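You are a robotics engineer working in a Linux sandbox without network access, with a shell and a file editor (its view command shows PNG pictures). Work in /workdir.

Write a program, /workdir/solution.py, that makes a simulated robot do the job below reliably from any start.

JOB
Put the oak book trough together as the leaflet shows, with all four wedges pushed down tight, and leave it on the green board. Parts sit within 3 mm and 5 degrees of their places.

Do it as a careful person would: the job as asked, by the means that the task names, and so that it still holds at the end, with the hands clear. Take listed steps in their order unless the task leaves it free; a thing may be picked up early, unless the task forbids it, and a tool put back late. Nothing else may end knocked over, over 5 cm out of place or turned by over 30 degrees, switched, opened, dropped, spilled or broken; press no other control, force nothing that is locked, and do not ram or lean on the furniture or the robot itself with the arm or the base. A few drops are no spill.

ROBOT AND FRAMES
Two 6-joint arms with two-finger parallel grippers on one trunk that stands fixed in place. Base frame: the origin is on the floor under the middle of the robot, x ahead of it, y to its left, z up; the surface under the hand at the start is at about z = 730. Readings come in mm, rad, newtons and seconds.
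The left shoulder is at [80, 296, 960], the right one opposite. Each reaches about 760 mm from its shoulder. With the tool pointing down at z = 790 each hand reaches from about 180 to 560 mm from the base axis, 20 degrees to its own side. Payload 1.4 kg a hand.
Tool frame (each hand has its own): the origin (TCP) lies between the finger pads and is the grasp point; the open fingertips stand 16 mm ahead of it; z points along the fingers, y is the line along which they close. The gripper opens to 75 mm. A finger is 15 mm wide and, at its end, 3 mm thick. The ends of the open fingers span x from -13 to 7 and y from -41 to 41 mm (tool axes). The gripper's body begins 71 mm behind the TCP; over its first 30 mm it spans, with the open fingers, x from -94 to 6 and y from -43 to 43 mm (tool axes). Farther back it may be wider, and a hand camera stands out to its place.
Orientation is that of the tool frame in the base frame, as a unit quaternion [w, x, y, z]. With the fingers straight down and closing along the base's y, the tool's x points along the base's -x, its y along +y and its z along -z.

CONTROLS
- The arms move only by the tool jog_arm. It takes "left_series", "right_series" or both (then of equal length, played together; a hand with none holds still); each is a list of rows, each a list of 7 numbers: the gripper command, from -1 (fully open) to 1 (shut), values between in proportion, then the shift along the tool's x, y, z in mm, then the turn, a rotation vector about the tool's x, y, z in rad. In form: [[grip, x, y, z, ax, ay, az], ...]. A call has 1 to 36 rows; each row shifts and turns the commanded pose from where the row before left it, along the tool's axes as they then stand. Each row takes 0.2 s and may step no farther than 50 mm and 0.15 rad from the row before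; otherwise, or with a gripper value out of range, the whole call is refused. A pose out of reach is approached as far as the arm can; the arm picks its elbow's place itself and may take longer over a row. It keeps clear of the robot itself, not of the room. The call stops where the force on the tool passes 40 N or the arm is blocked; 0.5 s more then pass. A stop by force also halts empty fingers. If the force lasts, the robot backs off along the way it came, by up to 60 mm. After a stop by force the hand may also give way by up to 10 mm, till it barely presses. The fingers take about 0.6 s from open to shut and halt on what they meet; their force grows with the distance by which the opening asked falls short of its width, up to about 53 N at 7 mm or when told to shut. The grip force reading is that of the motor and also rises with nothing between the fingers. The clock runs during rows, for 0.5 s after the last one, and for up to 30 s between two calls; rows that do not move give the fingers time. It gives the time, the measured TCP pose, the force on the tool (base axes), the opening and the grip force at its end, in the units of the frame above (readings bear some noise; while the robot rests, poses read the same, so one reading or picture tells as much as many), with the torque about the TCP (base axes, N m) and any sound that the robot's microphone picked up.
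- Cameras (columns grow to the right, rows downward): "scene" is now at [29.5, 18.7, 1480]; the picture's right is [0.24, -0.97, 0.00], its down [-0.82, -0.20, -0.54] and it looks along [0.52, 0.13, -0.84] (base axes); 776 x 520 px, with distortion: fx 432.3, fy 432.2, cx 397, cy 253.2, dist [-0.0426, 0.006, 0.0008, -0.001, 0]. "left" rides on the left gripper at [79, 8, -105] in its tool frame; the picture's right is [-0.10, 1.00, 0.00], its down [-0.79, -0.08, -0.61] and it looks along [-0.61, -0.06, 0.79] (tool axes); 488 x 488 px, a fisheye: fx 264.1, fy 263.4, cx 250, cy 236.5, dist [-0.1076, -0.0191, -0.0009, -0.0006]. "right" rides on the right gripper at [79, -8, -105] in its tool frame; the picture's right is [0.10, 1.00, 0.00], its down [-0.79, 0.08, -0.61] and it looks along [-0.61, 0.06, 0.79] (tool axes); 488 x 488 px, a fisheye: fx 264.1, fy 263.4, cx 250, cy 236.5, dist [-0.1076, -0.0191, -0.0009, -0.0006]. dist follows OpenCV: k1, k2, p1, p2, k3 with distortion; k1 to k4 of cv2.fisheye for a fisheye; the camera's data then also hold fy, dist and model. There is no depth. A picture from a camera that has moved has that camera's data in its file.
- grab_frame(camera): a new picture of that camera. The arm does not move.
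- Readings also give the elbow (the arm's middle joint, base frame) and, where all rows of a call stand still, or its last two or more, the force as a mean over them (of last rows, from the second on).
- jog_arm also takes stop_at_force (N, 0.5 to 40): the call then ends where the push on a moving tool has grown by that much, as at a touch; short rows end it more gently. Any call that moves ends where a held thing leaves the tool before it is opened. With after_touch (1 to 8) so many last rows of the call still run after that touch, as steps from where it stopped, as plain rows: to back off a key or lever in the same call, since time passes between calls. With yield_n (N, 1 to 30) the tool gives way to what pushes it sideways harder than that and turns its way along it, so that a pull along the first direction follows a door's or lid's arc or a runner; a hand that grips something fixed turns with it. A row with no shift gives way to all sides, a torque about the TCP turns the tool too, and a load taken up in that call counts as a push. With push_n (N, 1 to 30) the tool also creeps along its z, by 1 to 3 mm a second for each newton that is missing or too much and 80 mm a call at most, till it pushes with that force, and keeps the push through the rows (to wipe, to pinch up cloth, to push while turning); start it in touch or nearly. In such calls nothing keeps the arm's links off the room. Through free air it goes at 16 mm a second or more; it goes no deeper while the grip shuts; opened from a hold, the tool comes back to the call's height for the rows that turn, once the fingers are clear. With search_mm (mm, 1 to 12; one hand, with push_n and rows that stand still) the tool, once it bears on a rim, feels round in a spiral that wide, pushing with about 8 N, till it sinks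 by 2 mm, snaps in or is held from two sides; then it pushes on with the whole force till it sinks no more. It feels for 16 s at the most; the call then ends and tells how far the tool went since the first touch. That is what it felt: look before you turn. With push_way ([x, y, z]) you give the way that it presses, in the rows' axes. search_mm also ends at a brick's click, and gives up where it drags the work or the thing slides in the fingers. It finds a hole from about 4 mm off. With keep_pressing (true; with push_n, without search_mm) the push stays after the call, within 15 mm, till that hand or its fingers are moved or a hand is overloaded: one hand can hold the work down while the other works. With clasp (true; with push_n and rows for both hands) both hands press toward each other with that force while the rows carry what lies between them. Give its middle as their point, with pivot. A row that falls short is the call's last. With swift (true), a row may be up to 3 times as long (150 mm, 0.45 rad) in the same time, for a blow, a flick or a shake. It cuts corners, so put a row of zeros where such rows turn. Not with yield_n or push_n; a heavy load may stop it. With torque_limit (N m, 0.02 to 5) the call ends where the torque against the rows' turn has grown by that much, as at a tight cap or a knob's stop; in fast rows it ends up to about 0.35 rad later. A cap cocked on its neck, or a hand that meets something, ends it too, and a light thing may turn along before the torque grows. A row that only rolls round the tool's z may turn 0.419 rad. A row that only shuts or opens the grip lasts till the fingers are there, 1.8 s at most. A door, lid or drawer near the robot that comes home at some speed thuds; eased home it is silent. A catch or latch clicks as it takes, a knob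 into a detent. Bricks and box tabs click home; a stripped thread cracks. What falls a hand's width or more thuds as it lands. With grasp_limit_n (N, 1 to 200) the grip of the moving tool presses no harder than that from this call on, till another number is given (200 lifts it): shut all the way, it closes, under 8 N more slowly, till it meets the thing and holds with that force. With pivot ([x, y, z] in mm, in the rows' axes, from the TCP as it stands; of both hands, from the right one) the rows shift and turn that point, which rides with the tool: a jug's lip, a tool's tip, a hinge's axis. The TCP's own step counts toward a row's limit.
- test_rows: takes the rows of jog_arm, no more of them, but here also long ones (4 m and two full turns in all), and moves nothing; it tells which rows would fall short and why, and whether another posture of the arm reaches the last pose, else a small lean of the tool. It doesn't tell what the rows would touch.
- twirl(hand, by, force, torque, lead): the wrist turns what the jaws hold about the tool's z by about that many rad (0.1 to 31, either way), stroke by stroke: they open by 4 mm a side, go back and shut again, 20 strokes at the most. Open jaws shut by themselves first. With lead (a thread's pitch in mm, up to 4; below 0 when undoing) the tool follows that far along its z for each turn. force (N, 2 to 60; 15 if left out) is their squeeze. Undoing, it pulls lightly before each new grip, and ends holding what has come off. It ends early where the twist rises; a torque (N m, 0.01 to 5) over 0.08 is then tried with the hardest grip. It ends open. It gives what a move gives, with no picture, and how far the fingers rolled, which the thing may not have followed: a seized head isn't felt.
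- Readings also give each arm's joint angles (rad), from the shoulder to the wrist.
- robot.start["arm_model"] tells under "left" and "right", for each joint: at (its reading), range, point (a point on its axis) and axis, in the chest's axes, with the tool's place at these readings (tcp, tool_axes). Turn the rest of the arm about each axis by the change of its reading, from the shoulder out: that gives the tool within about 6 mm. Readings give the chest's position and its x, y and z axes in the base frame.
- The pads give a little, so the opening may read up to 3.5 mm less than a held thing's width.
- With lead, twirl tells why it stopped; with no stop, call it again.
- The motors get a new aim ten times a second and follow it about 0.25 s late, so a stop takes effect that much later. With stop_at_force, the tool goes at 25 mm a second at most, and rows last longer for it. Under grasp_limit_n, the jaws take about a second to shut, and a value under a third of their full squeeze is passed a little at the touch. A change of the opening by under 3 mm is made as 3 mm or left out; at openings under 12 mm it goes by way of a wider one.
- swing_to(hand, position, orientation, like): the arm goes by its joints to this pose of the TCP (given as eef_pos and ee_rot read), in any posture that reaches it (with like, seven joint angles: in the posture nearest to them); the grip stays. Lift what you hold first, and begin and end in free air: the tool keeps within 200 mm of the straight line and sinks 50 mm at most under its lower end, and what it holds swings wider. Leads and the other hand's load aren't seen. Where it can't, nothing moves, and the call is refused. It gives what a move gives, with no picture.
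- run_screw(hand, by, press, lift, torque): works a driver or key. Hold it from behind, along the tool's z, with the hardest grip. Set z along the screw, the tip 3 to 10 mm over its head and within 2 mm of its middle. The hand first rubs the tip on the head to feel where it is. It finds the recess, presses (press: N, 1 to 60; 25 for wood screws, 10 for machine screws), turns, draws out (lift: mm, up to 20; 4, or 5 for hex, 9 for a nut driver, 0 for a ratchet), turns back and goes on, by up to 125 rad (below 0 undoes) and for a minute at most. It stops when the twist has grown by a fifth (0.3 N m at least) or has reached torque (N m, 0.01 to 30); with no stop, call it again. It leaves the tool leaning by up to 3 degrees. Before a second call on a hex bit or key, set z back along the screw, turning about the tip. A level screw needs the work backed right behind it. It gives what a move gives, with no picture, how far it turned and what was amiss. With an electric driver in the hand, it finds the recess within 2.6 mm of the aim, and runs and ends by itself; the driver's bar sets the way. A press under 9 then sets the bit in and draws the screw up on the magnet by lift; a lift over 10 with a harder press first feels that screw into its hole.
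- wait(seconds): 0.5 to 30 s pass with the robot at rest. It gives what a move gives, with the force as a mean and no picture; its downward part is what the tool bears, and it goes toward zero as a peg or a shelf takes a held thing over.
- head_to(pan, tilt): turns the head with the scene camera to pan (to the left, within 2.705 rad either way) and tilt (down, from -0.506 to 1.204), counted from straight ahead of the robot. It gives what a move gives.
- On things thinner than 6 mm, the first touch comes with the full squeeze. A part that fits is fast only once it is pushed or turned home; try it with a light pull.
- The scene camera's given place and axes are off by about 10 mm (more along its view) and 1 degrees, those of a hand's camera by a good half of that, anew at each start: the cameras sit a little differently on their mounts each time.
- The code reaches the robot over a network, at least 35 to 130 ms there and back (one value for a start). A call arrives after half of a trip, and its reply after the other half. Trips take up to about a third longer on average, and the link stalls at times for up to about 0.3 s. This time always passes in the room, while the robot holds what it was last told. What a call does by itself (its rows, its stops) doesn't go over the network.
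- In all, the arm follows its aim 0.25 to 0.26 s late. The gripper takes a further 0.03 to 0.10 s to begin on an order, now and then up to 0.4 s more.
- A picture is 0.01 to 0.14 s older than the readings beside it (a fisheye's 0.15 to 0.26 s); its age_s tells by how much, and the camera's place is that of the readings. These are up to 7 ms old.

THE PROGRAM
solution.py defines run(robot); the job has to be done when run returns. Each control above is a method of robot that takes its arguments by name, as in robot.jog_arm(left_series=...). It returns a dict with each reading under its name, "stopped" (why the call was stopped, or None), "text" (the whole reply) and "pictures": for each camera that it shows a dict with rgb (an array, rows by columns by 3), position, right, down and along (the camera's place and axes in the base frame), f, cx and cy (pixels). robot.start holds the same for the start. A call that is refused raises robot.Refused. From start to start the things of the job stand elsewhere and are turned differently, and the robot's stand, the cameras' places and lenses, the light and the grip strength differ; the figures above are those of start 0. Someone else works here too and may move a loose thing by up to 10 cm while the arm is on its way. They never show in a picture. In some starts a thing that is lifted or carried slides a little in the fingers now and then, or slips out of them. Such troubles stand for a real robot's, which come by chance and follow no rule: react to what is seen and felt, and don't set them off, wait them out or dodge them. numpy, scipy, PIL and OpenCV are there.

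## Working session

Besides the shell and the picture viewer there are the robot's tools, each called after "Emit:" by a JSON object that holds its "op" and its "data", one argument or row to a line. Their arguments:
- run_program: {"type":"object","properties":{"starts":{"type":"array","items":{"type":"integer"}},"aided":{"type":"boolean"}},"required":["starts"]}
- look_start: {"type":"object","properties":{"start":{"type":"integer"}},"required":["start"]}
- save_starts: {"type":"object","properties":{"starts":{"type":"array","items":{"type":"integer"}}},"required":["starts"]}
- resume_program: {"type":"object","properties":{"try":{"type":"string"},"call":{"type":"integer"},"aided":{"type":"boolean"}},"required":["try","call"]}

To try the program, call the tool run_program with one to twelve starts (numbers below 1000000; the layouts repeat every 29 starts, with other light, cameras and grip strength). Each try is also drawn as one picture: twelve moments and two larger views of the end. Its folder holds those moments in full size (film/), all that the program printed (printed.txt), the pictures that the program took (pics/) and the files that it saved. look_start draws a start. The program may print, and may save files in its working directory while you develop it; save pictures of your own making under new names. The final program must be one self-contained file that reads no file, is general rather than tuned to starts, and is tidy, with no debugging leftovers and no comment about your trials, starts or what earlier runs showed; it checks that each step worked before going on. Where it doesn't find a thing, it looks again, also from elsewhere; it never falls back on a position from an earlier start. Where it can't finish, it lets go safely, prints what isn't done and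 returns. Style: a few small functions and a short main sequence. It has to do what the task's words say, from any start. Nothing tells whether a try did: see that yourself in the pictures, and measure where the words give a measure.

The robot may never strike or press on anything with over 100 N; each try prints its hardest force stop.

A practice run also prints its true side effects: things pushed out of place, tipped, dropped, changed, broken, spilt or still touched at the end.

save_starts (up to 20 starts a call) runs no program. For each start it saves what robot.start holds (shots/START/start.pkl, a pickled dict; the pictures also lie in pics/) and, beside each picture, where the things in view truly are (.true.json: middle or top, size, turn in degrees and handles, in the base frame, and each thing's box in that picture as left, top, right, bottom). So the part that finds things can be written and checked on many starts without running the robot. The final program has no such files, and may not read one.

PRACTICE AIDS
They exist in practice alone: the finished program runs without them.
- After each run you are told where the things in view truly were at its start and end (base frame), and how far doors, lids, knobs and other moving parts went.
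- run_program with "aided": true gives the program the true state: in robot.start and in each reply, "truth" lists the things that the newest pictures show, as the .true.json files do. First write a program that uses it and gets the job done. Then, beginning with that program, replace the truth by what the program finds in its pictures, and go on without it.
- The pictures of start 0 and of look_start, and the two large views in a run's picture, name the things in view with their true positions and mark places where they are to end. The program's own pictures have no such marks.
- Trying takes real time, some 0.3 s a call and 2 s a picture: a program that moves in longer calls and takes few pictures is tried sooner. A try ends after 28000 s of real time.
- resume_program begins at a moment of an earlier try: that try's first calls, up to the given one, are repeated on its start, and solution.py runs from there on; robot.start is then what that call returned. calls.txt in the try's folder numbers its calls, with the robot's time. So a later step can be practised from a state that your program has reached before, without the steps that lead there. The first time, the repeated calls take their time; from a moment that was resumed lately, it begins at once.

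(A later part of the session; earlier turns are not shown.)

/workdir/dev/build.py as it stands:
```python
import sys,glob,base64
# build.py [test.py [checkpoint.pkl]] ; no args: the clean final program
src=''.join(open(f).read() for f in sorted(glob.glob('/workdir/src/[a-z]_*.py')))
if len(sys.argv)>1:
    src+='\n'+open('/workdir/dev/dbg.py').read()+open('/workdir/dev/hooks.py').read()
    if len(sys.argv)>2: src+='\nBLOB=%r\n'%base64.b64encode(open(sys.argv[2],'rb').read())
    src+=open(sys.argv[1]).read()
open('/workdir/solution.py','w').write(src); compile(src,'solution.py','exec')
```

```bash
cd /workdir; cat src/g_move.py src/h_grip.py
```

```text
# ---------------------------------------------------------------- moving about

# Room that is left to the leaflet behind the board and to other things beside it, in the board's axes.
SURROUNDS = Shape([box((190, 600), (-900, 900), (0, 280)), box((100, 600), (-900, -515), (0, 220))], pitch=50)
# The robot's trunk and shoulders, which it will not take its hands near.
TRUNK = Shape([box((-200, 172), (-412, 412), (600, 868))] + [box((-20, 140), (y - 70, y + 70), (600, 985)) for y in (300, -300)], pitch=50)
DETOURS = sorted(box((0, -50, -120), (0, 45, 110), (0, 30, 70, 120, 190)), key=norm)


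def clearance(bench, hand, T, opening=None, skip=(), alone=False):
    """The smallest gap (mm) between anything else and the hand with what it carries, at tool pose T."""
    centres, radii = hand.balls(T, hand.opening if opening is None else opening)
    as_read = links(hand.side, joints_for(hand.side, inv(hand.base) @ T)[0] - hand.offsets)[-1]
    gaps = [(TRUNK.distance(apply(as_read @ inv(T), centres)) - radii).min() - 3]
    parts = [p for p in bench.parts if p not in skip]
    gaps.append((centres[:, 2] - np.where(radii > 0, radii, -12)).min() - BOARD_Z)
    carried = [p for p in parts if p in hand.family()]
    for part in carried:
        points = apply(T @ inv(hand.T) @ part.T, part.shape.points[::7])
        centres, radii = np.vstack([centres, points]), np.r_[radii, 0.025 * norm(points - T[:3, 3], axis=1)]
        gaps.append(points[:, 2].min() + 12 - BOARD_Z)
    gaps.append((SURROUNDS.distance(apply(inv(bench.board.T), centres)) - radii).min())
    gaps += [(p.shape.distance(apply(inv(p.T), centres)) - radii).min() for p in parts if p not in carried]
    if not alone:
        theirs, their_radii = hand.other.balls(hand.other.T, hand.other.opening)
        gaps.append((cdist(centres, theirs) - radii[:, None] - their_radii).min() - 5)
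    return min(gaps)


def ease(bench, hand, poses, opening=None, skip=()):
    """Ratings of the hand's reach and room at these poses: 1 or more is ample, below 0 it cannot be there."""
    yield from (hand.joints(T)[1] / 0.25 for T in poses)
    yield from (clearance(bench, hand, T, opening, skip, True) / 10 for T in poses)


def choose(options, ratings):
    """The first of the options whose ratings are all ample, else the one whose worst is best; and that rating."""
    best = None, -np.inf
    for option in options:
        worst = 1
        for rating in ratings(option):
            worst = min(worst, rating)
            if worst < best[1] + 0.05:
                break
        else:
            best = option, worst
            if worst > 0.95:
                break
    return best


def detours(hand, T):
    """Joint angles at pose T and round it: nearer to the robot, out to the hand's own side and higher up."""
    around = [hand.joints(pose(offset * (1, hand.sign, 1)) @ T)[0] for offset in DETOURS]
    return around[:1] + [q.clip(LOW + (0.1, 0.1, 0.62, 0.1, 0.1, 0.1), HIGH - 0.1) for q in around[1:]]


def over_board(bench, hand, q):
    """A rating that is low for a load at the board's front edge or beyond: if it fell there, it would be out of reach."""
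    return 0.3 if hand.load and (inv(bench.board.T) @ hand.pose_at(q))[0, 3] < -135 else 1


def leg(hand, start, end):
    """Joint angles from one posture to another, a row's step apart."""
    change = gap(hand.pose_at(start), hand.pose_at(end))
    count = int(max(norm(change[:3]) / 25, norm(change[3:]) / 0.11, np.abs(end - start).max() / 0.1) + 0.99)
    return list(np.linspace(start, end, count + 1)[1:])


def travel(bench, hand, goal):
    """Takes the hand to a pose by the shortest way that is free."""
    ends = [(P[:3, 3], clearance(bench, hand, P)) for P in (hand.T, goal)]
    if hand.joints(goal)[1] < 0 or ends[1][1] < -12:
        raise Trouble(f"the {hand.name} cannot reach its place")
    least = min(5, *(room for _, room in ends)) - 3
    stops = detours(hand, hand.T) + detours(hand, goal)
    places, last = np.array([hand.pose_at(q)[:3, 3] for q in stops]), len(DETOURS)

    def rate(i, j):
        yield over_board(bench, hand, stops[j]) if j % last else 1
        path = [stops[i]] + leg(hand, stops[i], stops[j])
        halves = [q for a, b in zip(path, path[1:]) for q in ((a + b) / 2, b)]
        for P in map(hand.pose_at, halves[2::5] + halves):
            wanted = min(20, *(room + 0.3 * norm(P[:3, 3] - at) - 2 for at, room in ends))
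            yield (clearance(bench, hand, P) - least) / (wanted - least)
    worst = functools.cache(lambda i, j: min(rate(i, j), default=1))
    routes = sorted(([0, i, last + j, last] for i in range(last) for j in range(last)), key=lambda r: norm(np.diff(places[r], axis=0), axis=1).sum())
    route, rating = choose(routes, lambda r: itertools.chain([worst(*r[:2]), worst(*r[2:])], rate(*r[1:3])))
    if rating < 0:
        raise Trouble(f"the {hand.name} has no free way")
    hand.follow([q for i, j in zip(route, route[1:]) for q in leg(hand, stops[i], stops[j])] or [hand.q])


def make_way(bench, hand, goal, onward=None):
    """Moves the hand aside, or on toward its next place, where the other hand with its load would come too near it at that goal."""
    other, now = hand.other, hand.other.T

    def ratings(q):
        for T in (goal, now):
            other.place(T)
            room = clearance(bench, hand, hand.pose_at(q))
            other.place(now)
            yield room / 15
    if min(ratings(hand.q)) < 1:
        stops = detours(hand, hand.T) if onward is None else sum(zip(detours(hand, onward), detours(hand, hand.T)), ())
        stop, _ = choose(stops, lambda q: itertools.chain([over_board(bench, hand, q)], ratings(q)))
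        travel(bench, hand, hand.pose_at(stop))


def park(bench, hand):
    travel(bench, hand, shift(290, 440 * hand.sign, 1000) @ tool(-45 * hand.sign, 25))


def viewpoints(bench):
    """Pictures of the board: from the head, then from each empty hand held over it."""
    yield bench.view(bench.head.camera)
    for y, hand in itertools.product((200, 0), bench.hands):
        if not hand.load:
            places = [bench.board.T @ shift(x, hand.sign * (y - nearer), 190) @ tool(0, -10) for nearer in (0, 70, -70, -140, 140) for x in (0, -60, -120)]
            place, rating = choose(places, lambda T: ease(bench, hand, [T]))
            if rating > 0.3:
                travel(bench, hand, place)
                bench.look(hand)
                yield bench.views[0]
                park(bench, hand)


def find_again(bench):
    """Finds the lost parts, and any others that are not where they were thought to be."""
    for view in viewpoints(bench):
        bench.relink()
        loose = sorted((p for p in bench.parts if p.lineage()[-1] in bench.parts), key=lambda p: len(p.lineage()))
        fit([view], loose, {p: p.freedom(2) for p in loose}, bench.blockers() + [p for p in bench.parts if p not in loose], FINE[2:])
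        doubted = [p for p in loose if p in bench.lost or (p.found < 0.75 and p.in_view > 25 and not view.fisheye)]
        for part in doubted:
            part.found = 0
        bench.lost = [p for p in doubted if not search(bench, view, p)]
        if not bench.lost:
            return rejoin(bench)
    raise Trouble(f"the {bench.lost[0].name} was not found")


def survey(bench):
    """Finds the board, the parts and the hands."""
    for hand in bench.hands:
        hand.glide(shift(z=1000 - hand.at[2]) @ hand.T, 25)
        bench.board.place(shift(450, 50, BOARD_Z))
        park(bench, hand)
    for pan, tilt in ((None, None), (0, 1.0), (0.4, 1.0), (-0.4, 1.0)):
        if tilt:
            bench.robot.head_to(pan=pan, tilt=tilt)
            bench.head.place(camera_pose(bench.robot.grab_frame(camera="scene")["pictures"]["scene"]))
        view = bench.view(bench.head.camera)
        if find_board(bench, view):
            break
    else:
        raise Trouble("the green board was not found")
    bench.lost = [p for p in (*bench.bars, *bench.ends, bench.block) if not search(bench, view, p)]
    things = [bench.board] + bench.parts
    fit([view], things, {t: t.freedom(2) for t in things} | {bench.head: bench.head.freedom(20)}, bench.blockers(), FINE[2:])
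    for hand in bench.hands:
        for yaw in (45, 25, 60):
            if locate_hand(bench, hand):
                break
            travel(bench, hand, shift(310, 380 * hand.sign, 980) @ tool(-yaw * hand.sign, 10))
        else:
            raise Trouble(f"the {hand.name}'s camera does not make out the board")
    if bench.lost:
        find_again(bench)
    bench.ends.sort(key=lambda end: -end.at[1])


# ---------------------------------------------------------------- taking, carrying and letting go

# Each part's width between fingers that close along its x, y or z, and the room left on either side as they come and go.
WIDTHS = {"shelf": (58, 0, 18), "rail": (18, 0, 44), "end": (0, 18, 0), "block": (0, 44, 0), "wedge": (7.6, 12.3, WEDGE_LENGTH)}
ROOM = {"shelf": 8.5, "rail": 11, "end": 14, "block": 12, "wedge": 10}
WEDGE_OPENING = WIDTHS["wedge"][0] + 2 * ROOM["wedge"]
# An upright wedge is held low down to hand it over, and by its head to drive it on the left (1) or right (-1).
LOW_GRASP = shift(0, -7, 42.5) @ tool(-90, -45)
HEAD_GRASP = {side: shift(0, 11 * side, 66) @ tool(-90 * side, 45) for side in (1, -1)}


def width_at(part, grasp):
    return WIDTHS[part.name][np.abs(grasp[:3, 1]).argmax()]


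def opening_for(part, grasp):
    return width_at(part, grasp) + 2 * ROOM[part.name]


def grasps(hand, part):
    """Tool poses, in the part's axes, in which the hand can hold it as it lies."""
    up = part.T[2, :3]
    if part.name == "end":
        return [shift(-18, 0, 98) @ tool(0, pitch) for pitch in (35, 20, 50)] * bool(up[2] > 0.7)
    if part.name == "block":
        return [shift(-55, 0, 24) @ tool(0, pitch) for pitch in (30, 15, 45)]
    if part.name == "wedge":
        return [spin(Z, turn) @ LOW_GRASP for turn in (0, 180)] if up[2] > 0.7 else pinches(part, 22, (0, 180), (0, 20, -20))
    return straddles(hand, part, {"left": (0, -25), "right": (-25, -50)}[hand.side], (28, 40, 15))


def straddles(hand, bar, places, pitches):
    """Grasps across a bar at these places along it, with the hand leaning to its own side."""
    lying = spin(Y, 0 if bar.T[2, 2] > 0.7 else -90)
    return [lying @ shift(0, y, 9) @ tool(-90 * hand.sign, pitch) for y in places for pitch in pitches]


def pinches(wedge, along, yaws, pitches):
    """Grasps with the fingertips on a wedge that lies flat, so far from its tip; at yaw 0 they close across it."""
    up = wedge.T[2, :3]
    across = np.cross(up, Z) / norm(np.cross(up, Z))
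    lying = pose((0, 0, along), np.column_stack([np.cross(across, up), across, up]))
    return [lying @ shift(z=abs(pitch) / 9) @ tool(yaw, pitch) @ shift(z=-12.5) for pitch in pitches for yaw in yaws]


def rough_grasps(hand, part):
    """Grasps that will do to move a part elsewhere."""
    if part.name in BODY:
        return straddles(hand, part, (0, 25, -25, 50, -50), (28, 40, 15, 43, 0))
    if part.name != "wedge":
        return grasps(hand, part)
    if part.T[2, 2] > 0.7:
        return [shift(z=50) @ tool(yaw, pitch) for pitch in (0, 30, -30, 55, -55) for yaw in (0, 90, 180, 270)]
    return [g for along, yaws in ((32, (0, 180, 90, 270)), (12, (0, 180)), (52, (0, 180))) for g in pinches(part, along, yaws, (0, 25, -25, 42, -42))]


def backed(part, T, mm):
    """Tool pose T, drawn back from a part. From a bar it goes straight up, which keeps the camera off an end that stands by."""
    return shift(z=mm) @ T if part.name in BODY else T @ shift(z=-mm)


def best_grasp(bench, hand, part, T, options=None):
    """The easiest grasp on the part, were it at pose T, and its rating."""
    def ratings(grasp):
        return ease(bench, hand, [backed(part, T @ grasp, mm) for mm in (0, 30, 65)], opening_for(part, grasp), part.family())
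    return choose(options or grasps(hand, part), ratings)


def off_by(hand, T):
    miss = gap(hand.T, T)
    return norm(np.r_[miss[:3], 50 * miss[3:]])


def gauge(bench, wedge):
    """Finds in the last picture how deep a wedge sits in its slot. Mainly its two ends show that, so each depth is tried."""
    bar, seat = bench.joints[wedge]
    others = [p for p in bench.parts if p is not wedge] + bench.blockers()

    def hits_less_misses(T):
        wedge.place(T)
        fit(bench.views, [wedge], {wedge: wedge.freedom()}, others, FINE[-2:])
        return (2 * wedge.found - 1) * wedge.in_view
    hits_less_misses(max((bar.T @ slot_of(bar.name, np.sign(seat[1, 3]), depth) for depth in np.arange(TIGHT + 1, 8, -1.5)), key=hits_less_misses))


def come_near(bench, hand, part, grasp):
    """Brings the open hand in front of its grasp on a part, and makes sure of the part from there.

    From afar a hand arrives a good way off, most of all the first time, and a loose part may have been moved.
    So the hand first stops where it has room for both."""
    before, front, room = part.T, inv(part.T) @ backed(part, part.T @ grasp, 65), 14 if hand.width else 40
    top = 0 if part.parent else corners_of(bench, part, part.T)[:, 2].max() + 16
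    stops = map(hand.pose_at, detours(hand, part.T @ front))
    first, _ = choose(stops, lambda T: np.divide([T[2, 3] - top, clearance(bench, hand, T)], room))
    for k in range(4):
        travel(bench, hand, part.T @ front if k else first)
        hand.set_opening(opening_for(part, grasp))
        bench.look(hand)
        if part in bench.wedges and bench.host(part) in bench.bars:
            gauge(bench, part)
        elif part.found < 0.75 and not part.parent:
            search(bench, bench.views[0], part)
        if norm(gap(before, part.T)[3:]) > 0.6:
            raise Trouble(f"the {part.name} lies otherwise than it did")
        if part.found > 0.5 and off_by(hand, part.T @ front) < 22:
            return
    raise Trouble(f"the {part.name} is not where it was", part)


def take(bench, hand, part, grasp):
    """Closes the hand on a part; `grasp` is the tool's pose in the part's axes."""
    come_near(bench, hand, part, grasp)
    within = 1 if part.name == "wedge" else 1.6
    for back in (25, 0, 0, 0):
        goal, seen_at = backed(part, part.T @ grasp, back), part.at
        if off_by(hand, goal) < 1.5 * within:
            break
        if off_by(hand, goal) > 12:
            hand.glide(backed(part, goal, 4), 12 if back else 4)
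        hand.settle(goal, 3 if back else within)
        bench.look(hand)
        if norm(part.at - seen_at) > 12 or (part.found < 0.5 and (back or part not in bench.wedges)):
            raise Trouble(f"the {part.name} has moved", part)
        if not back and off_by(hand, part.T @ grasp) > 11:
            raise Trouble(f"the {hand.name} does not get round the {part.name}")
    hand.set_opening(0)
    hand.width = width_at(part, grasp)
    if abs(hand.opening + 1 - hand.width) > 3:
        raise Trouble(f"the {hand.name} missed the {part.name}", None if part in bench.joints else part)
    hand.load, hand.hold, hand.standing, hand.firm, part.handled = part, apply(inv(part.T), hand.at), True, False, True
    bench.relink()


def carry_to(hand, T):
    """The tool pose that brings the hand's load to pose T."""
    return T @ inv(hand.load.T) @ hand.T


def has_dropped(hand):
    return hand.load and hand.opening < hand.width - 4.5


def check_hold(hand):
    """Makes sure that the hand still has its load. A hold that has gone bad is told once: it still serves to put the load down."""
    part = hand.load
    if has_dropped(hand):
        raise Trouble(f"the {hand.name} has lost the {part.name}", part)
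    if hand.hold is None or hand.firm:
        return
    if share_found(part.family())[0] < 0.4 or (part.name == "end" and norm(apply(part.T, hand.hold) - hand.at) > 14):
        hand.hold = None
        raise Trouble(f"the {part.name} has slid in the {hand.name}", part)


def lift(bench, hand, mm):
    hand.standing = False
    hand.glide(shift(z=mm) @ hand.T, 8)
    bench.look(hand)
    check_hold(hand)


def release(bench, hand):
    """Opens the hand and draws it back."""
    part, hand.load = hand.load, None
    hand.follow([hand.q])
    hand.set_opening(hand.width + 2 * ROOM[part.name])
    bench.relink()
    hand.glide(backed(part, hand.T, 45))
    bench.look(hand)


def corners_of(bench, part, T):
    """The corners of a part and of what hangs on it, were it at pose T."""
    return np.vstack([apply(T @ inv(part.T) @ p.T, p.shape.corners) for p in part.family() if p in bench.parts])


def resting(bench, part, T):
    """Pose T, tipped about its x axis till a bar that sticks out of it touches the board too."""
    if bench.shelf not in part.family()[1:] or bench.ends[1] in part.family():
        return T
    edge = T @ shift(y=-END_HALF)
    _, y, z = apply(inv(edge), corners_of(bench, part, T)).T
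    return edge @ pose(turn=X * np.min(z[y < -100] / -y[y < -100])) @ inv(edge) @ T


def on_board(bench, points):
    return (np.abs(apply(inv(bench.board.T), points)[:, :2]) < (162, 375)).all()


def spots(bench, part, yaws):
    """Places on the board for a part: where it is, then the others from the nearest on."""
    places = [bench.board.T @ shift(x, y) @ spin(Z, yaw) for x in range(-90, 91, 15) for y in range(-340, 261, 20) for yaw in yaws]
    places.sort(key=lambda T: norm(T[:2, 3] - part.at[:2]) + 3 * abs(heading(inv(flat(part.T)) @ T)))
    return [T for T in [flat(part.T)] + places if on_board(bench, corners_of(bench, part, T))]


def stand(bench, hand, T):
    """Sets the load on the board at pose T and keeps hold of it."""
    if not hand.standing or norm(hand.load.at - T[:3, 3]) > 5:
        if hand.standing:
            lift(bench, hand, 8)
        travel(bench, hand, shift(z=7) @ carry_to(hand, T))
        bench.look(hand)
        check_hold(hand)
        hand.glide(shift(z=1) @ carry_to(hand, T), 3)
        hand.standing = True
    hand.glide(carry_to(hand, T), 3)
    bench.look(hand)


def put_down(bench, hand, T):
    stand(bench, hand, T)
    if bench.shelf in hand.load.family()[1:]:
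        stand(bench, hand, resting(bench, hand.load, flat(hand.load.T)))
    release(bench, hand)


def bring_nearer(bench, mover, grasp, hand, part):
    """The mover puts a part where the hand can get at it."""
    if mover.load:
        set_aside(bench, mover)
    lie = inv(flat(part.T)) @ part.T
    take(bench, mover, part, grasp)

    def ratings(T):
        yield from ease(bench, mover, [carry_to(mover, T)], mover.opening + 17)
        yield 1.3 * best_grasp(bench, hand, part, T)[1]
    yaws = range(0, 360, 45) if part in bench.wedges else (0, -12, -24)
    put_down(bench, mover, choose([T @ lie for T in spots(bench, part, yaws)], ratings)[0])
    park(bench, mover)


def fetch(bench, hand, part):
    """Takes a part. Where the hand cannot get at it well, it is first put in a better place."""
    if hand.load is part:
        return
    if hand.load:
        set_aside(bench, hand)
    grasp, rating = best_grasp(bench, hand, part, part.T)
    if rating < 0.4 and part not in bench.joints and part is not bench.host(bench.shelf):
        ways = [(*best_grasp(bench, mover, part, part.T, rough_grasps(mover, part)), mover) for mover in (hand.other, hand)]
        rough, better, mover = max(ways, key=lambda way: way[1])
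        if better > max(rating + 0.2, -0.3):
            bring_nearer(bench, mover, rough, hand, part)
            grasp, rating = best_grasp(bench, hand, part, part.T)
    if rating < -0.3:
        raise Trouble(f"the {hand.name} cannot get at the {part.name}", part)
    take(bench, hand, part, grasp)


def set_aside(bench, hand):
    """Puts the hand's load down on the nearest free place; a wedge well away from the rest, as it may topple."""
    part, small = hand.load, hand.load in bench.wedges

    def ratings(T):
        if small:
            yield min(p.shape.distance(apply(inv(p.T), T[None, :3, 3]))[0] for p in bench.parts if p is not part) / 70
        yield from ease(bench, hand, [backed(part, carry_to(hand, T), mm) for mm in (0, 45)], hand.opening + 20)
    if not hand.standing:
        lie = min(LIES[part.name], key=lambda L: max((L @ inv(part.T) @ hand.T)[2, 2], -0.55))
        places = [resting(bench, part, T @ lie) for T in spots(bench, part, range(0, 360, 45) if small else (0, -20, 20))]
        stand(bench, hand, choose(places, ratings)[0])
    if bench.shelf in part.family()[1:]:
        stand(bench, hand, resting(bench, part, flat(part.T)))
    release(bench, hand)
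```

```bash
cd /workdir; cat src/i_join.py src/j_wedge.py src/z_main.py
```

```text
# ---------------------------------------------------------------- tenons into mortises

# How far off a nose may be as it is led in, and at first (mm, degrees).
TENON_AIM, WEDGE_AIM, ROUGH_AIM = np.array([(0.9, 1.1, 0.9, 1.8, 1.2, 1.8), (0.6, 1.2, 0.8, 2.2, 1.8, 1.8), (3, 3, 3, 1.3, 1.3, 1.3)])
# Where a nose is aimed in one attempt after the other: across the board's length and square to that (mm).
ASIDES = np.array([(0, 0), (0, 0), (-1.4, 0), (0, 1.6), (1.4, 0), (0, -1.6)])


def feed(bench, hands, target, nose, aside, slide=None):
    """Tries to lead the nose of the first hand's load into its hole while the second holds against it; gives whether it is in.

    `target(depth)` is the load's pose that many mm in. A miss along `slide` has to be taken out by force."""
    hand, part = hands[0], hands[0].load
    axis, within, eyes = (-Z, WEDGE_AIM, hands) if part in bench.wedges else (Y, TENON_AIM, (*hands, bench.head))
    off, strain, waiting = pose(aside[0] * X + aside[1] * np.cross(X, axis)), 0, within + np.r_[2 * np.abs(axis), 0, 0, 0]

    def aim(depth, within, tries):
        hand.settle(carry_to(hand, target(depth) @ off), within, apply(part.T, nose), part.T[:3, :3], tries)

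    def miss_at(depth, off):
        bench.look(*eyes)
        check_hold(hand)
        miss = misfit(part, target(depth) @ off, nose)
        if norm(miss[:3]) > 45:
            raise Trouble(f"the hole for the {part.name} is not where it was")
        return miss
    for k in range(6):
        miss = miss_at(-3, off)
        if (np.abs(miss) < waiting).all():
            break
        if norm(miss[:3]) > 12:
            hand.glide(carry_to(hand, target(-8)), 4)
        if slide is None:
            aim(-3, ROUGH_AIM, 3)
        elif k:
            strain -= 0.25 * np.clip(miss[:3] @ slide, -3, 3)
            brace(hands, apply(part.T, nose), strain * part.T[:3, :3] @ slide)
            glide({h: h.T for h in hands}, 12)
        aim(-3, 0.8 * waiting, 6)
    lead = hand.lead.copy()  # what is learnt in contact does not hold in free air
    aim(3.5, within, 5)
    hand.lead = lead
    for newtons in (2, 3.5, 5):
        push(hands, apply(part.T, nose), newtons * part.T[:3, :3] @ axis, 2.2 if part in bench.wedges else 1.5)
        miss = miss_at(0, np.eye(4))[:3]
        depth, beside = miss @ axis, np.abs(miss - axis * (miss @ axis))
        if not 0 < depth < 3.5 or (beside > 2.5 * within[:3]).any():
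            break
    let_up(hands)
    if depth > 3.5 and norm(beside) < 9:
        return True
    aim(-6, ROUGH_AIM, 3)
    return False


def tipped(T, degrees):
    """An end at pose T, tipped about the outer edge of its feet."""
    return T @ shift(y=END_HALF) @ spin(X, degrees) @ shift(y=-END_HALF)


def bring_together(bench, part):
    """With the part in the right hand and the left end in the left, takes both to where they can be joined and wedged."""
    (left, right), end = bench.hands, bench.ends[0]
    work = [p for p in bench.parts if p in end.family()]

    def held(T):
        return tipped(T, -4) if part.name == "end" else resting(bench, end, T)

    def approach(T):
        way = [(0, ENTRY + y) for y in (18, -54, 40, 0, -18, -36)] + [(50, ENTRY + 40), (100, ENTRY + 40)] * (part.name == "rail")
        return [carry_to(right, held(T) @ seat_of(part.name) @ shift(-x, -y)) for x, y in way]

    def ratings(T):
        yield 1 if on_board(bench, apply(T @ seat_of(part.name), part.shape.corners)) else -1
        if part.name == "end":
            for hand, kind in itertools.product(bench.hands, MORTISE):
                yield from ease(bench, hand, wedge_poses(T @ seat_of(kind), kind, hand.sign)[hand is left:], WEDGE_OPENING, work + [part])
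        else:
            poses = wedge_poses(T @ spin(X, 6) @ seat_of(part.name), part.name, 1)
            yield from (max(r, 0.6) for r in ease(bench, left, poses, WEDGE_OPENING, work + [part]))
        yield from ease(bench, right, approach(T), skip=work)
        yield from ease(bench, left, [carry_to(left, held(T))], skip=[part])
    site, rating = choose(spots(bench, end, (0, -10, 10, -20)), ratings)
    if rating < 0:
        raise Trouble(f"there is no room to put the {part.name} on")
    make_way(bench, right, carry_to(left, held(site)), approach(site)[2])
    stand(bench, left, held(site))
    travel(bench, right, approach(flat(end.T))[0])


def start_bar(bench, bar):
    """Starts the shelf's or the rail's tenon in the left end. At the touch, the shoulder's play lets it stray to the back."""
    def target(depth):
        return bench.ends[0].T @ seat_of(bar.name) @ shift(y=depth - ENTRY)
    if not any(feed(bench, bench.hands[::-1], target, (0, TIP, 0), aside - (0.7, 0)) for aside in ASIDES):
        raise Trouble(f"the {bar.name} does not enter")


def level(bench):
    """The left hand tips the left end till the bars' free tips stand a little higher than in the finished trough."""
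    left, end = bench.left, bench.ends[0]
    for _ in range(5):
        bench.look(*bench.hands, bench.head)
        low = min(apply(bar.T, (0, -TIP, 0))[2] - BOARD_Z - MORTISE[bar.name][1] for bar in bench.bars)
        if 6 < low < 17:
            return
        tilt = np.degrees(end.T[2, 1] + (low - 11) / 283)
        left.settle(carry_to(left, tipped(flat(end.T), tilt)), (2.5, 2.5, 2.5, 0.5, 0.5, 0.5), end.at, tries=4)


def stray(bar, end):
    """How far beyond its play a tenon that has entered seems to lie from the middle of its mortise: an error of seeing."""
    off = apply(inv(end.T) @ bar.T, (0, sunk(bar, end, -1) / 2 - TIP, 0))[[0, 2]] - MORTISE[bar.name]
    return (off - off.clip(-0.6, 0.6)).clip(-1.5, 1.5)


def start_end(bench, end):
    """Starts the right end on both tenons: held aslant, it takes up the one that hangs lower first."""
    host, asides = bench.ends[0], {bar: itertools.cycle(ASIDES @ [(1.1, -1.1), (1, 1)]) for bar in bench.bars}

    def slanted(depth):
        lead = -10 if len(out) == 2 else np.clip(8 - depth, 0, 13)
        mouth = pose(apply(bar.T, (0, depth - TIP, 0)), host.T[:3, :3])
        return mouth @ pose(turn=np.cross(way, Y) * lead / (way @ way)) @ shift(-x, -END_HALF, -z)
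    for _ in range(9):
        out = [bar for bar in bench.bars if sunk(bar, end, -1) < 3]
        if not out:
            return
        if len(out) == 2:
            level(bench)
        bar = min(out, key=lambda b: misfit(b, host.T @ seat_of(b.name), (0, -TIP, 0))[2])
        other, (x, z) = bench.bars[bar is bench.shelf], MORTISE[bar.name]
        way = seat_of(other.name)[:3, 3] - seat_of(bar.name)[:3, 3]
        aside, slide = (next(asides[bar]), None) if other in out else (next(asides[bar]) - stray(other, end), way / norm(way))
        feed(bench, bench.hands[::-1], slanted, (x, END_HALF, z), aside, slide)
    raise Trouble("the right end does not take up both tenons")


def shortfall(bench, part):
    """How far a bar or the right end is from its shoulders."""
    if part in bench.bars:
        return ENTRY - sunk(part, bench.ends[0], 1)
    return ENTRY - min(sunk(bar, part, -1) for bar in bench.bars)


def press_home(bench, part):
    """Both hands slide the part up to its shoulders, pressing against each other as hard as it takes."""
    (left, right), end = bench.hands, bench.ends[0]
    site, tilt = flat(end.T), np.degrees(end.T[2, 1])
    x, z = MORTISE.get(part.name, (12, 72))
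    newtons, short, right.standing = 1.5, shortfall(bench, part), False
    for _ in range(14):
        wanted = max(short - 12, -3)
        T = tipped(site, tilt * max(wanted, 0) / ENTRY) if part.name == "end" else resting(bench, end, site)
        brace((right, left), apply(end.T, (x, -END_HALF, z)), newtons * T[:3, 1])
        glide({left: carry_to(left, T), right: carry_to(right, T @ seat_of(part.name) @ shift(y=-wanted))}, 4)
        bench.look(left, right)
        check_hold(right)
        before, short = short, shortfall(bench, part)
        if short < 0.8 or (short < 3 and before - short < 0.4 and newtons > 4.5):
            break
        newtons = np.clip(newtons + np.clip((short - wanted) / 4, -1, 2), 1, 12)
    right.standing = part.name == "end"
    let_up(bench.hands)
    bench.look(left, right)


def join(bench, part):
    """Puts the shelf, the rail or the right end onto what the left hand holds by the left end."""
    (left, right), end = bench.hands, bench.ends[0]
    fetch(bench, right, part)
    if part not in bench.joints and right.standing:
        lift(bench, right, 8 if part.name == "end" else 25)
    fetch(bench, left, end)
    if part not in bench.joints:
        bring_together(bench, part)
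        try:
            (start_bar if part in bench.bars else start_end)(bench, part)
        except Trouble:
            let_up(bench.hands)
            right.glide(carry_to(right, part.T @ shift(y=-30)), 5)
            raise
        bench.joints[part] = bench.seats(part)[0]
    press_home(bench, part)
    release(bench, right)
    if part.name == "end":
        bench.tight.clear()
        release(bench, left)


# ---------------------------------------------------------------- wedges


def wedge_poses(T, kind, side):
    """The tool poses that it takes to wedge a bar that lies at pose T."""
    tight = T @ slot_of(kind, side) @ HEAD_GRASP[side]
    return [T @ slot_of(kind, side, -30) @ shift(y=25 * side) @ HEAD_GRASP[side], tight, tight @ shift(z=-65)]


def move_block(bench, T):
    fetch(bench, bench.right, bench.block)
    put_down(bench, bench.right, T)


def draw_wedge(bench):
    """The right hand draws the nearest wedge from the block; it first turns the block its way where it has to."""
    right, block = bench.right, bench.block
    wedges = sorted((w for w in bench.wedges if bench.host(w) is block), key=lambda w: w.at[0])
    holds = [LOW_GRASP if side > 0 else HEAD_GRASP[side] for side in (1, -1) for bar in bench.bars if not bench.wedge_in(bar, side)]

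    def ratings(T):
        for wedge, grasp in zip(wedges, holds):
            P = T @ inv(block.T) @ wedge.T @ grasp
            yield from ease(bench, right, [P, P @ shift(z=-65), shift(z=40) @ P], WEDGE_OPENING, block.family())
    if min(ratings(block.T)) < 0.5:
        fetch(bench, right, block)
        if bench.block_home is None:
            bench.block_home = flat(block.T)
        place, _ = choose(spots(bench, block, (-8, -16, -24, -35, 0)),
                          lambda T: itertools.chain(ratings(T), ease(bench, right, [carry_to(right, T) @ shift(z=-back) for back in (0, 33)], 68)))
        move_block(bench, place)
    take(bench, right, wedges[0], holds[0])
    del bench.joints[wedges[0]]
    lift(bench, right, 40)


def lay_by(bench, bar):
    """The left hand lays the work down where it can get at the bar's left slot."""
    left, end = bench.left, bench.ends[0]

    def ratings(T):
        return ease(bench, left, wedge_poses(T @ inv(end.T) @ bar.T, bar.name, 1), WEDGE_OPENING, end.lineage()[-1].family())
    if left.load is end or min(ratings(end.T)) < 0.2:
        fetch(bench, left, end)
        place, _ = choose(spots(bench, end, (0, 10, 20)), lambda T: itertools.chain(
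            (1.5 * r for r in ratings(resting(bench, end, T))), ease(bench, left, [carry_to(left, resting(bench, end, T))])))
        put_down(bench, left, place)


def hand_over(bench, giver, taker):
    """The taker gets the wedge by its head, from whichever side the giver leaves free."""
    wedge, grasp = giver.load, HEAD_GRASP[taker.sign]
    holds = [spin(Z, turn) @ inv(wedge.T) @ giver.T for turn in (0, 180)]
    turns = [spin(Z, yaw) @ spin(axis, lean) for lean in (0, 35, -35, 70, -70) for axis in (X, Y)[not lean:] for yaw in (0, 20, -20, 50, -50, 90, -90)]
    places = [(bench.board.T @ shift(x, y, z) @ turn, hold) for turn in turns for z in (70, 110, 160)
              for hold in holds if hold[:3, 2] @ grasp[:3, 2] < 0.4
              for x in (-40, 0, -80, 40, -130) for y in (-100, -60, -140, -20, -180, 20, 60, -220)]

    def ratings(option):
        T, hold = option
        yield from ease(bench, giver, [T @ hold, T @ hold @ shift(z=-45)])
        yield from ease(bench, taker, [T @ grasp, T @ grasp @ shift(z=-65)], WEDGE_OPENING, [wedge])
    best, rating = choose(places, ratings)
    if rating < 0:
        raise Trouble("the wedge cannot be handed over as it is held", wedge)
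    place, hold = best
    wedge.place(giver.T @ inv(hold))
    make_way(bench, taker, place @ hold)
    travel(bench, giver, place @ hold)
    bench.look(giver)
    check_hold(giver)
    take(bench, taker, wedge, grasp)
    taker.standing = False
    release(bench, giver)


def pick_up(bench, hand, wedge):
    """The hand takes a loose wedge by its head if that stands on its tip within reach; else the other hand fetches it."""
    head = HEAD_GRASP[hand.sign]
    grasp, rating = best_grasp(bench, hand, wedge, wedge.T, [head, spin(Z, 180) @ head])
    if wedge.T[2, 2] > 0.7 and rating > 0.2:
        wedge.place(wedge.T @ grasp @ inv(head))
        take(bench, hand, wedge, head)
    else:
        hand = hand.other
        fetch(bench, hand, wedge)
    lift(bench, hand, 40)


def supply_wedge(bench, hand, bar):
    """Gets a wedge into the hand, held by its head: one that is already loose, else one from the block."""
    if hand.load in bench.wedges and off_by(hand, hand.load.T @ HEAD_GRASP[hand.sign]) > 15:
        set_aside(bench, hand)
    loose = [w for w in bench.wedges if w not in bench.joints]
    if not loose:
        draw_wedge(bench)
    if hand is bench.left and hand.load not in bench.wedges:
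        lay_by(bench, bar)
    if not any(h.load in bench.wedges for h in bench.hands):
        pick_up(bench, hand, loose[0])
    if hand.load not in bench.wedges:
        hand_over(bench, hand.other, hand)


def in_slot(bench, bar, side, depth):
    """The pose of a wedge that is so far down the bar's slot on that side."""
    return bar.T @ slot_of(bar.name, side, depth, ENTRY - sunk(bar, bench.ends[side < 0], side))


def start_wedge(bench, hand, bar):
    """Starts the wedge that the hand holds into the bar's slot on its side."""
    side, target = hand.sign, functools.partial(in_slot, bench, bar, hand.sign)
    make_way(bench, hand.other, carry_to(hand, target(-20)))
    travel(bench, hand, carry_to(hand, target(-30) @ shift(y=25 * side)))
    hand.firm = False
    bench.look(hand)
    check_hold(hand)
    hand.firm = True  # against the dark slot the wedge shows badly, so this last free view of it has to do
    hand.glide(carry_to(hand, target(-10) @ shift(y=4 * side)), 6)
    if not any(feed(bench, [hand], target, (0, 0, 0), aside * (0.8, side)) for aside in ASIDES):
        hand.glide(carry_to(hand, target(-25)), 5)
        raise Trouble("the wedge does not enter")
    bench.joints[hand.load] = bar, slot_of(bar.name, side)


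def drive(bench, hand, bar):
    """Leads the held wedge down the outer side of its slot, then pushes it tight, a little toward the trough so as not to tip that."""
    wedge, side, hand.firm = hand.load, hand.sign, True
    for k, newtons in enumerate((9, 14, 18, 14, 18)):
        axes = flat(bar.T)[:3, :3]
        if bench.height(wedge) > 8:
            if k:
                hand.glide(shift(z=4) @ hand.T)
            brace([hand], wedge.at, axes @ (0, 0.8 * side, -1.5))
            depths = np.arange(TIGHT, TIGHT - bench.height(wedge), -3)[::-1]
            hand.follow([hand.joints(carry_to(hand, in_slot(bench, bar, side, depth)))[0] for depth in depths])
            let_up([hand])
        push([hand], apply(wedge.T, (0, 0, 58)), newtons * axes @ (0, -0.14 * side, -1))
        bench.look(hand)
        check_hold(hand)
        if k and bench.height(wedge) < 1:
            break
    if bench.height(wedge) > 3:
        raise Trouble("the wedge does not go down")


def fasten(bench, hand, bar):
    """Wedges the bar tight on the hand's side."""
    wedge = bench.wedge_in(bar, hand.sign)
    if wedge:
        if hand.load:
            set_aside(bench, hand)
        take(bench, hand, wedge, HEAD_GRASP[hand.sign])
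    else:
        supply_wedge(bench, hand, bar)
        start_wedge(bench, hand, bar)
    drive(bench, hand, bar)
    bench.tight.append(hand.load)
    release(bench, hand)


# ---------------------------------------------------------------- the job


def open_steps(bench):
    """What is still to do, in the leaflet's order: words, function and arguments."""
    (left, right), (shelf, rail), right_end = bench.hands, bench.bars, bench.ends[1]
    order = [(shelf, None), (shelf, left), (rail, None), (rail, left), (right_end, None), (shelf, right), (rail, right)]
    if right_end in bench.joints:  # the left wedges work loose while the bars hang on them, so they get a second push
        order.sort(key=lambda step: step[1] is left)
    for part, hand in order:
        wedged = bench.wedge_in(part, 1) if part in bench.bars else any(bench.wedge_in(bar, -1) for bar in bench.bars)
        if hand and bench.wedge_in(part, hand.sign) not in bench.tight:
            yield f"wedging the {part.name} on the {hand.side}", fasten, hand, part
        elif not hand and (part not in bench.joints or (shortfall(bench, part) > 4 and not wedged)):
            yield f"putting the {part.name} on", join, part
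    home = bench.block_home
    if home is not None and (norm(bench.block.at - home[:3, 3]) > 25 or abs(heading(inv(home) @ bench.block.T)) > 18):
        yield "putting the wedge block back", move_block, home


def get_clear(bench, hand, keep=False):
    """Takes a hand away from the work. It keeps what it holds only if told to, and only in free air."""
    part = hand.load
    let_up(bench.hands)
    if has_dropped(hand):
        hand.load = None
        bench.lost.append(part)
        if part not in bench.joints:
            part.place(shift(z=BOARD_Z - corners_of(bench, part, part.T)[:, 2].min()) @ part.T)
        bench.relink()
    if hand.load in bench.joints:
        release(bench, hand)
    elif hand.load and (hand.standing or not keep):
        set_aside(bench, hand)
    elif not hand.load and clearance(bench, hand, hand.T) < 25:
        hand.set_opening(hand.opening + 14)
        hand.glide(hand.T @ shift(z=-40))
    park(bench, hand)


def recover(bench, afresh):
    """Clears the view and finds again what is not where it was thought to be."""
    for hand in sorted(bench.hands, key=lambda h: bool(h.load) and not has_dropped(h)):
        hand.lead = FIRST_LEAD.copy()
        get_clear(bench, hand, keep=not afresh and hand.load in bench.wedges and hand.load not in bench.lost)
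    find_again(bench)


def assemble(bench):
    """Does the open steps one after the other, and takes stock after any trouble."""
    tries, troubled = collections.Counter(), False
    while steps := list(open_steps(bench)):
        words, step, *arguments = steps[0]
        tries[words] += 1
        if tries[words] > 8:
            raise Trouble(f"{words} fails again and again")
        try:
            if troubled:
                recover(bench, tries[words] > 3)
                troubled = False
                tries[words] -= 1
            else:
                step(bench, *arguments)
        except Trouble as trouble:
            print(f"While {words}: {trouble}")
            bench.lost += [trouble.part] * bool(trouble.part)
            troubled = True


def run(robot):
    bench = Bench(robot)
    try:
        survey(bench)
        assemble(bench)
    except (Trouble, robot.Refused) as trouble:
        print("Stopped:", trouble)
    for hand in (bench.right, bench.left):
        try:
            get_clear(bench, hand)
        except (Trouble, robot.Refused):
            hand.set_opening(75)
    print("Not done: " + "; ".join(words) if (words := [s[0] for s in open_steps(bench)]) else "The trough is together and wedged.")
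```

```bash
cd /workdir; cat /tmp/cap.py; python3 dev/build.py /tmp/cap.py; wc -l solution.py; cat dev/hooks.py
```

```text
CAP[:]=[1500,5]
2021 solution.py


# ======== DEV HOOKS
import sys, pickle, time as _time, base64 as _b64
_count=[0]; CAP=[1150,4]
class _Cap(Exception): pass
_look=Bench.look; _view=Bench.view; _views=[]
def _v(self,camera):
    r=self.robot.grab_frame(camera=camera.name); v=View(r["pictures"][camera.name],camera); _views.append(v)
    tr=r.get('truth') or []
    for t in (tr['things'] if isinstance(tr,dict) else tr):
        k=t['name']; c=np.array(t.get('centre',t.get('top')),float); old=_TR.setdefault(k,[])
        if not any(norm(c-o)<0.6 for o in old[-12:]):
            old.append(c); print(_count[0],_now(self),k,c,t.get('size'),t.get('yaw'),file=_TL,flush=True)
    if camera.name=='scene' and sys._getframe(1).f_code.co_name not in('look','<listcomp>'): pickle.dump((encode(self,([],{})),[('scene',{**v.lens,'rgb':cv2.imencode('.png',v.lens['rgb'])[1]})]),open('s%03d.pkl'%_count[0],'wb'))
    return v
_TR={}; _TL=open('truth.txt','w')
Bench.view=_v
_LOG=open('log.txt','w')
def log(*a): print(*a,file=_LOG,flush=True)
def _dump(self,tag=''):
    for v in _views:
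        im=overlay(v,[self.board]+self.parts,self.blockers(),2)
        if v.fisheye: im=im[::-1,::-1]
        cv2.imwrite('v%03d_%s.jpg'%(_count[0],v.camera.name),im[:,:,::-1],[1,85])
    _views.clear(); _count[0]+=1
def _now(b): return max(h.reply['time_s'] for h in b.hands)
def _l(self,*hands,**k):
    if _now(self)>CAP[0]: log('CAP'); raise _Cap()
    b={h:h.T for h in (*self.hands,self.head)}; state=encode(self,(hands,k)); t=_time.process_time(); s=_look(self,*hands,**k)
    pickle.dump((state,[(v.camera.name,{**v.lens,'rgb':cv2.imencode('.png',v.lens['rgb'])[1]}) for v in _views]),open('k%03d.pkl'%_count[0],'wb'))
    log('  look',_count[0],'t=%.0f'%_now(self),'(%.1fs)'%(_time.process_time()-t),'%.2f'%s,*[h.name[0]+str((gap(b[h],h.T)*[1,1,1,57,57,57]).round(1)) for h in hands],' '.join('%s%.2f/%d'%(p.name[0],p.found,p.in_view) for p in self.parts if p.in_view>10))
    _dump(self); return s
Bench.look=_l
def checkpoint(bench,name):
    bench.robot.wait(seconds=0.51)
    pickle.dump(encode(bench),open('cp_%s.pkl'%name,'wb'))
    log('checkpoint',name,'t=',_now(bench))
def restore(robot,blob):
    return decode(pickle.loads(_b64.b64decode(blob)),robot)[0]
_upd=Hand.update; _JL=open('joints.txt','w')
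def _u(self,reply):
    _upd(self,reply); s=self.side
    print(s,reply['time_s'],*joints_for(s,self.aim)[0].round(5),*self.q.round(5),*reply[s+'_ft_force'],*reply[s+'_torque'],self.opening,reply[s+'_finger_force'],file=_JL,flush=True)
    if 'text' in reply and any(w in reply['text'] for w in ('sound','click','thud','heard')): log('  SOUND',reply['time_s'],[l for l in reply['text'].split('\n') if any(w in l for w in ('sound','click','thud','heard'))])
Hand.update=_u
def _wrap(name):
    f=globals()[name]
    def g(*a,**k):
        log(name,*[x.name if isinstance(x,Thing) else x for x in a if isinstance(x,(Thing,int,float,str))]); return f(*a,**k)
    globals()[name]=g
for _n in ('take','lift','release','put_down','join','hand_over','lay_by','set_wedge','recover','park','fasten','draw_wedge','drive','start_wedge','level','start_end','set_aside','find_again','search','supply_wedge','move_block','bring_together','press_home'):
    if _n in globals(): _wrap(_n)
_feed=feed
def feed(b,hs,t,n,aside,slide=None):
    log('feed',hs[0].load.name,aside,n,'' if slide is None else 'second'); r=_feed(b,hs,t,n,aside,slide); log('  FED',hs[0].load.name,r); return r
_brace=brace
def brace(hs,p,f): log('    brace',f); _brace(hs,p,f)
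_push=push
def push(hs,p,f,sway=0):
    h=hs[0]; a=apply(inv(h.T),p); b=apply(inv(hs[-1].T),p); _push(hs,p,f,sway); R=h.load.T[:3,:3].T
    log('    push %.1f'%norm(f),'moved',R@(apply(h.T,a)-p),R@(apply(hs[-1].T,b)-p) if len(hs)>1 else '')
_choose=choose
def choose(o,r):
    t=_time.process_time(); x=_choose(o,r)
    if sys._getframe(2).f_code.co_name=='ratings' or (sys._getframe(1).f_code.co_name=='travel' and x[1]>0.9): return x
    log('  choose',sys._getframe(1).f_code.co_name,show(x[0]) if isinstance(x[0],np.ndarray) and x[0].shape==(4,4) else '','%.2f (%.1fs)'%(x[1],_time.process_time()-t)); return x
_misfit=misfit
def misfit(*a):
    m=_misfit(*a)
    if sys._getframe(1).f_code.co_name=='miss_at': log('    misfit',sys._getframe(1).f_locals['depth'],m)
    return m
def _state(b):
    o=[]
    for bar in b.bars:
        if bar in b.joints:
            o.append('%s L%.1f %s'%(bar.name[0],ENTRY-sunk(bar,b.ends[0],1),misfit(bar,b.ends[0].T@seat_of(bar.name),(0,-TIP,0))[[0,2]].round(1)))
            if b.ends[1] in b.joints or b.right.load is b.ends[1]: o.append('R%.1f'%(ENTRY-sunk(bar,b.ends[1],-1)))
    o+=['w%s%+d %.1f'%(bar.name[0],s,b.height(w)) for bar in b.bars for s in(1,-1) if (w:=b.wedge_in(bar,s))]
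    return 'tilt %.1f '%np.degrees(b.ends[0].T[2,1])+' '.join(o)
_l0=Bench.look
def _l2(self,*e):
    s=_l0(self,*e)
    if self.shelf in self.joints and sys._getframe(1).f_code.co_name in('press_home','drive','release','level','start_wedge','come_near','miss_at'): log('      ',_state(self))
    return s
Bench.look=_l2
_gauge=gauge
def gauge(b,w):
    _gauge(b,w); log('    gauge %.1f'%b.height(w),'%.2f/%d'%(w.found,w.in_view))
_search=search
def search(b,v,p):
    r=_search(b,v,p); log('    found',r,'%.2f'%p.found,show(p.T)); return r
_print=print; _tr=[0]
def print(*a,**k):
    _print(*a,**k)
    if not k:
        log('PRINT',*a)
        if str(a[0]).startswith('While'):
            _tr[0]+=1
            if _tr[0]>CAP[1]: raise _Cap()
def _cp(name):
    f=globals()[name]
    def g(b,*a):
        f(b,*a); _cp.n+=1; checkpoint(b,str(_cp.n))
    globals()[name]=g
_cp.n=0; _cp('join'); _cp('fasten')
_run=run
def run(robot):
    try: _run(robot)
    except _Cap: _print('cap')
_settle=Hand.settle
def _st(self,T,within,point=None,axes=np.eye(3),tries=8):
    t=self.reply['time_s']; tip=apply(inv(self.T),self.at if point is None else point); _settle(self,T,within,point,axes,tries)
    if sys._getframe(1).f_code.co_name=='aim':
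        m=lever(apply(T,tip)-T[:3,3])@gap(T,self.T)
        log('    aim',sys._getframe(1).f_locals['depth'],'%.1f'%within[0],'%.0fs'%(self.reply['time_s']-t),np.r_[axes.T@m[:3],np.degrees(axes.T@m[3:])].round(1))
Hand.settle=_st
```

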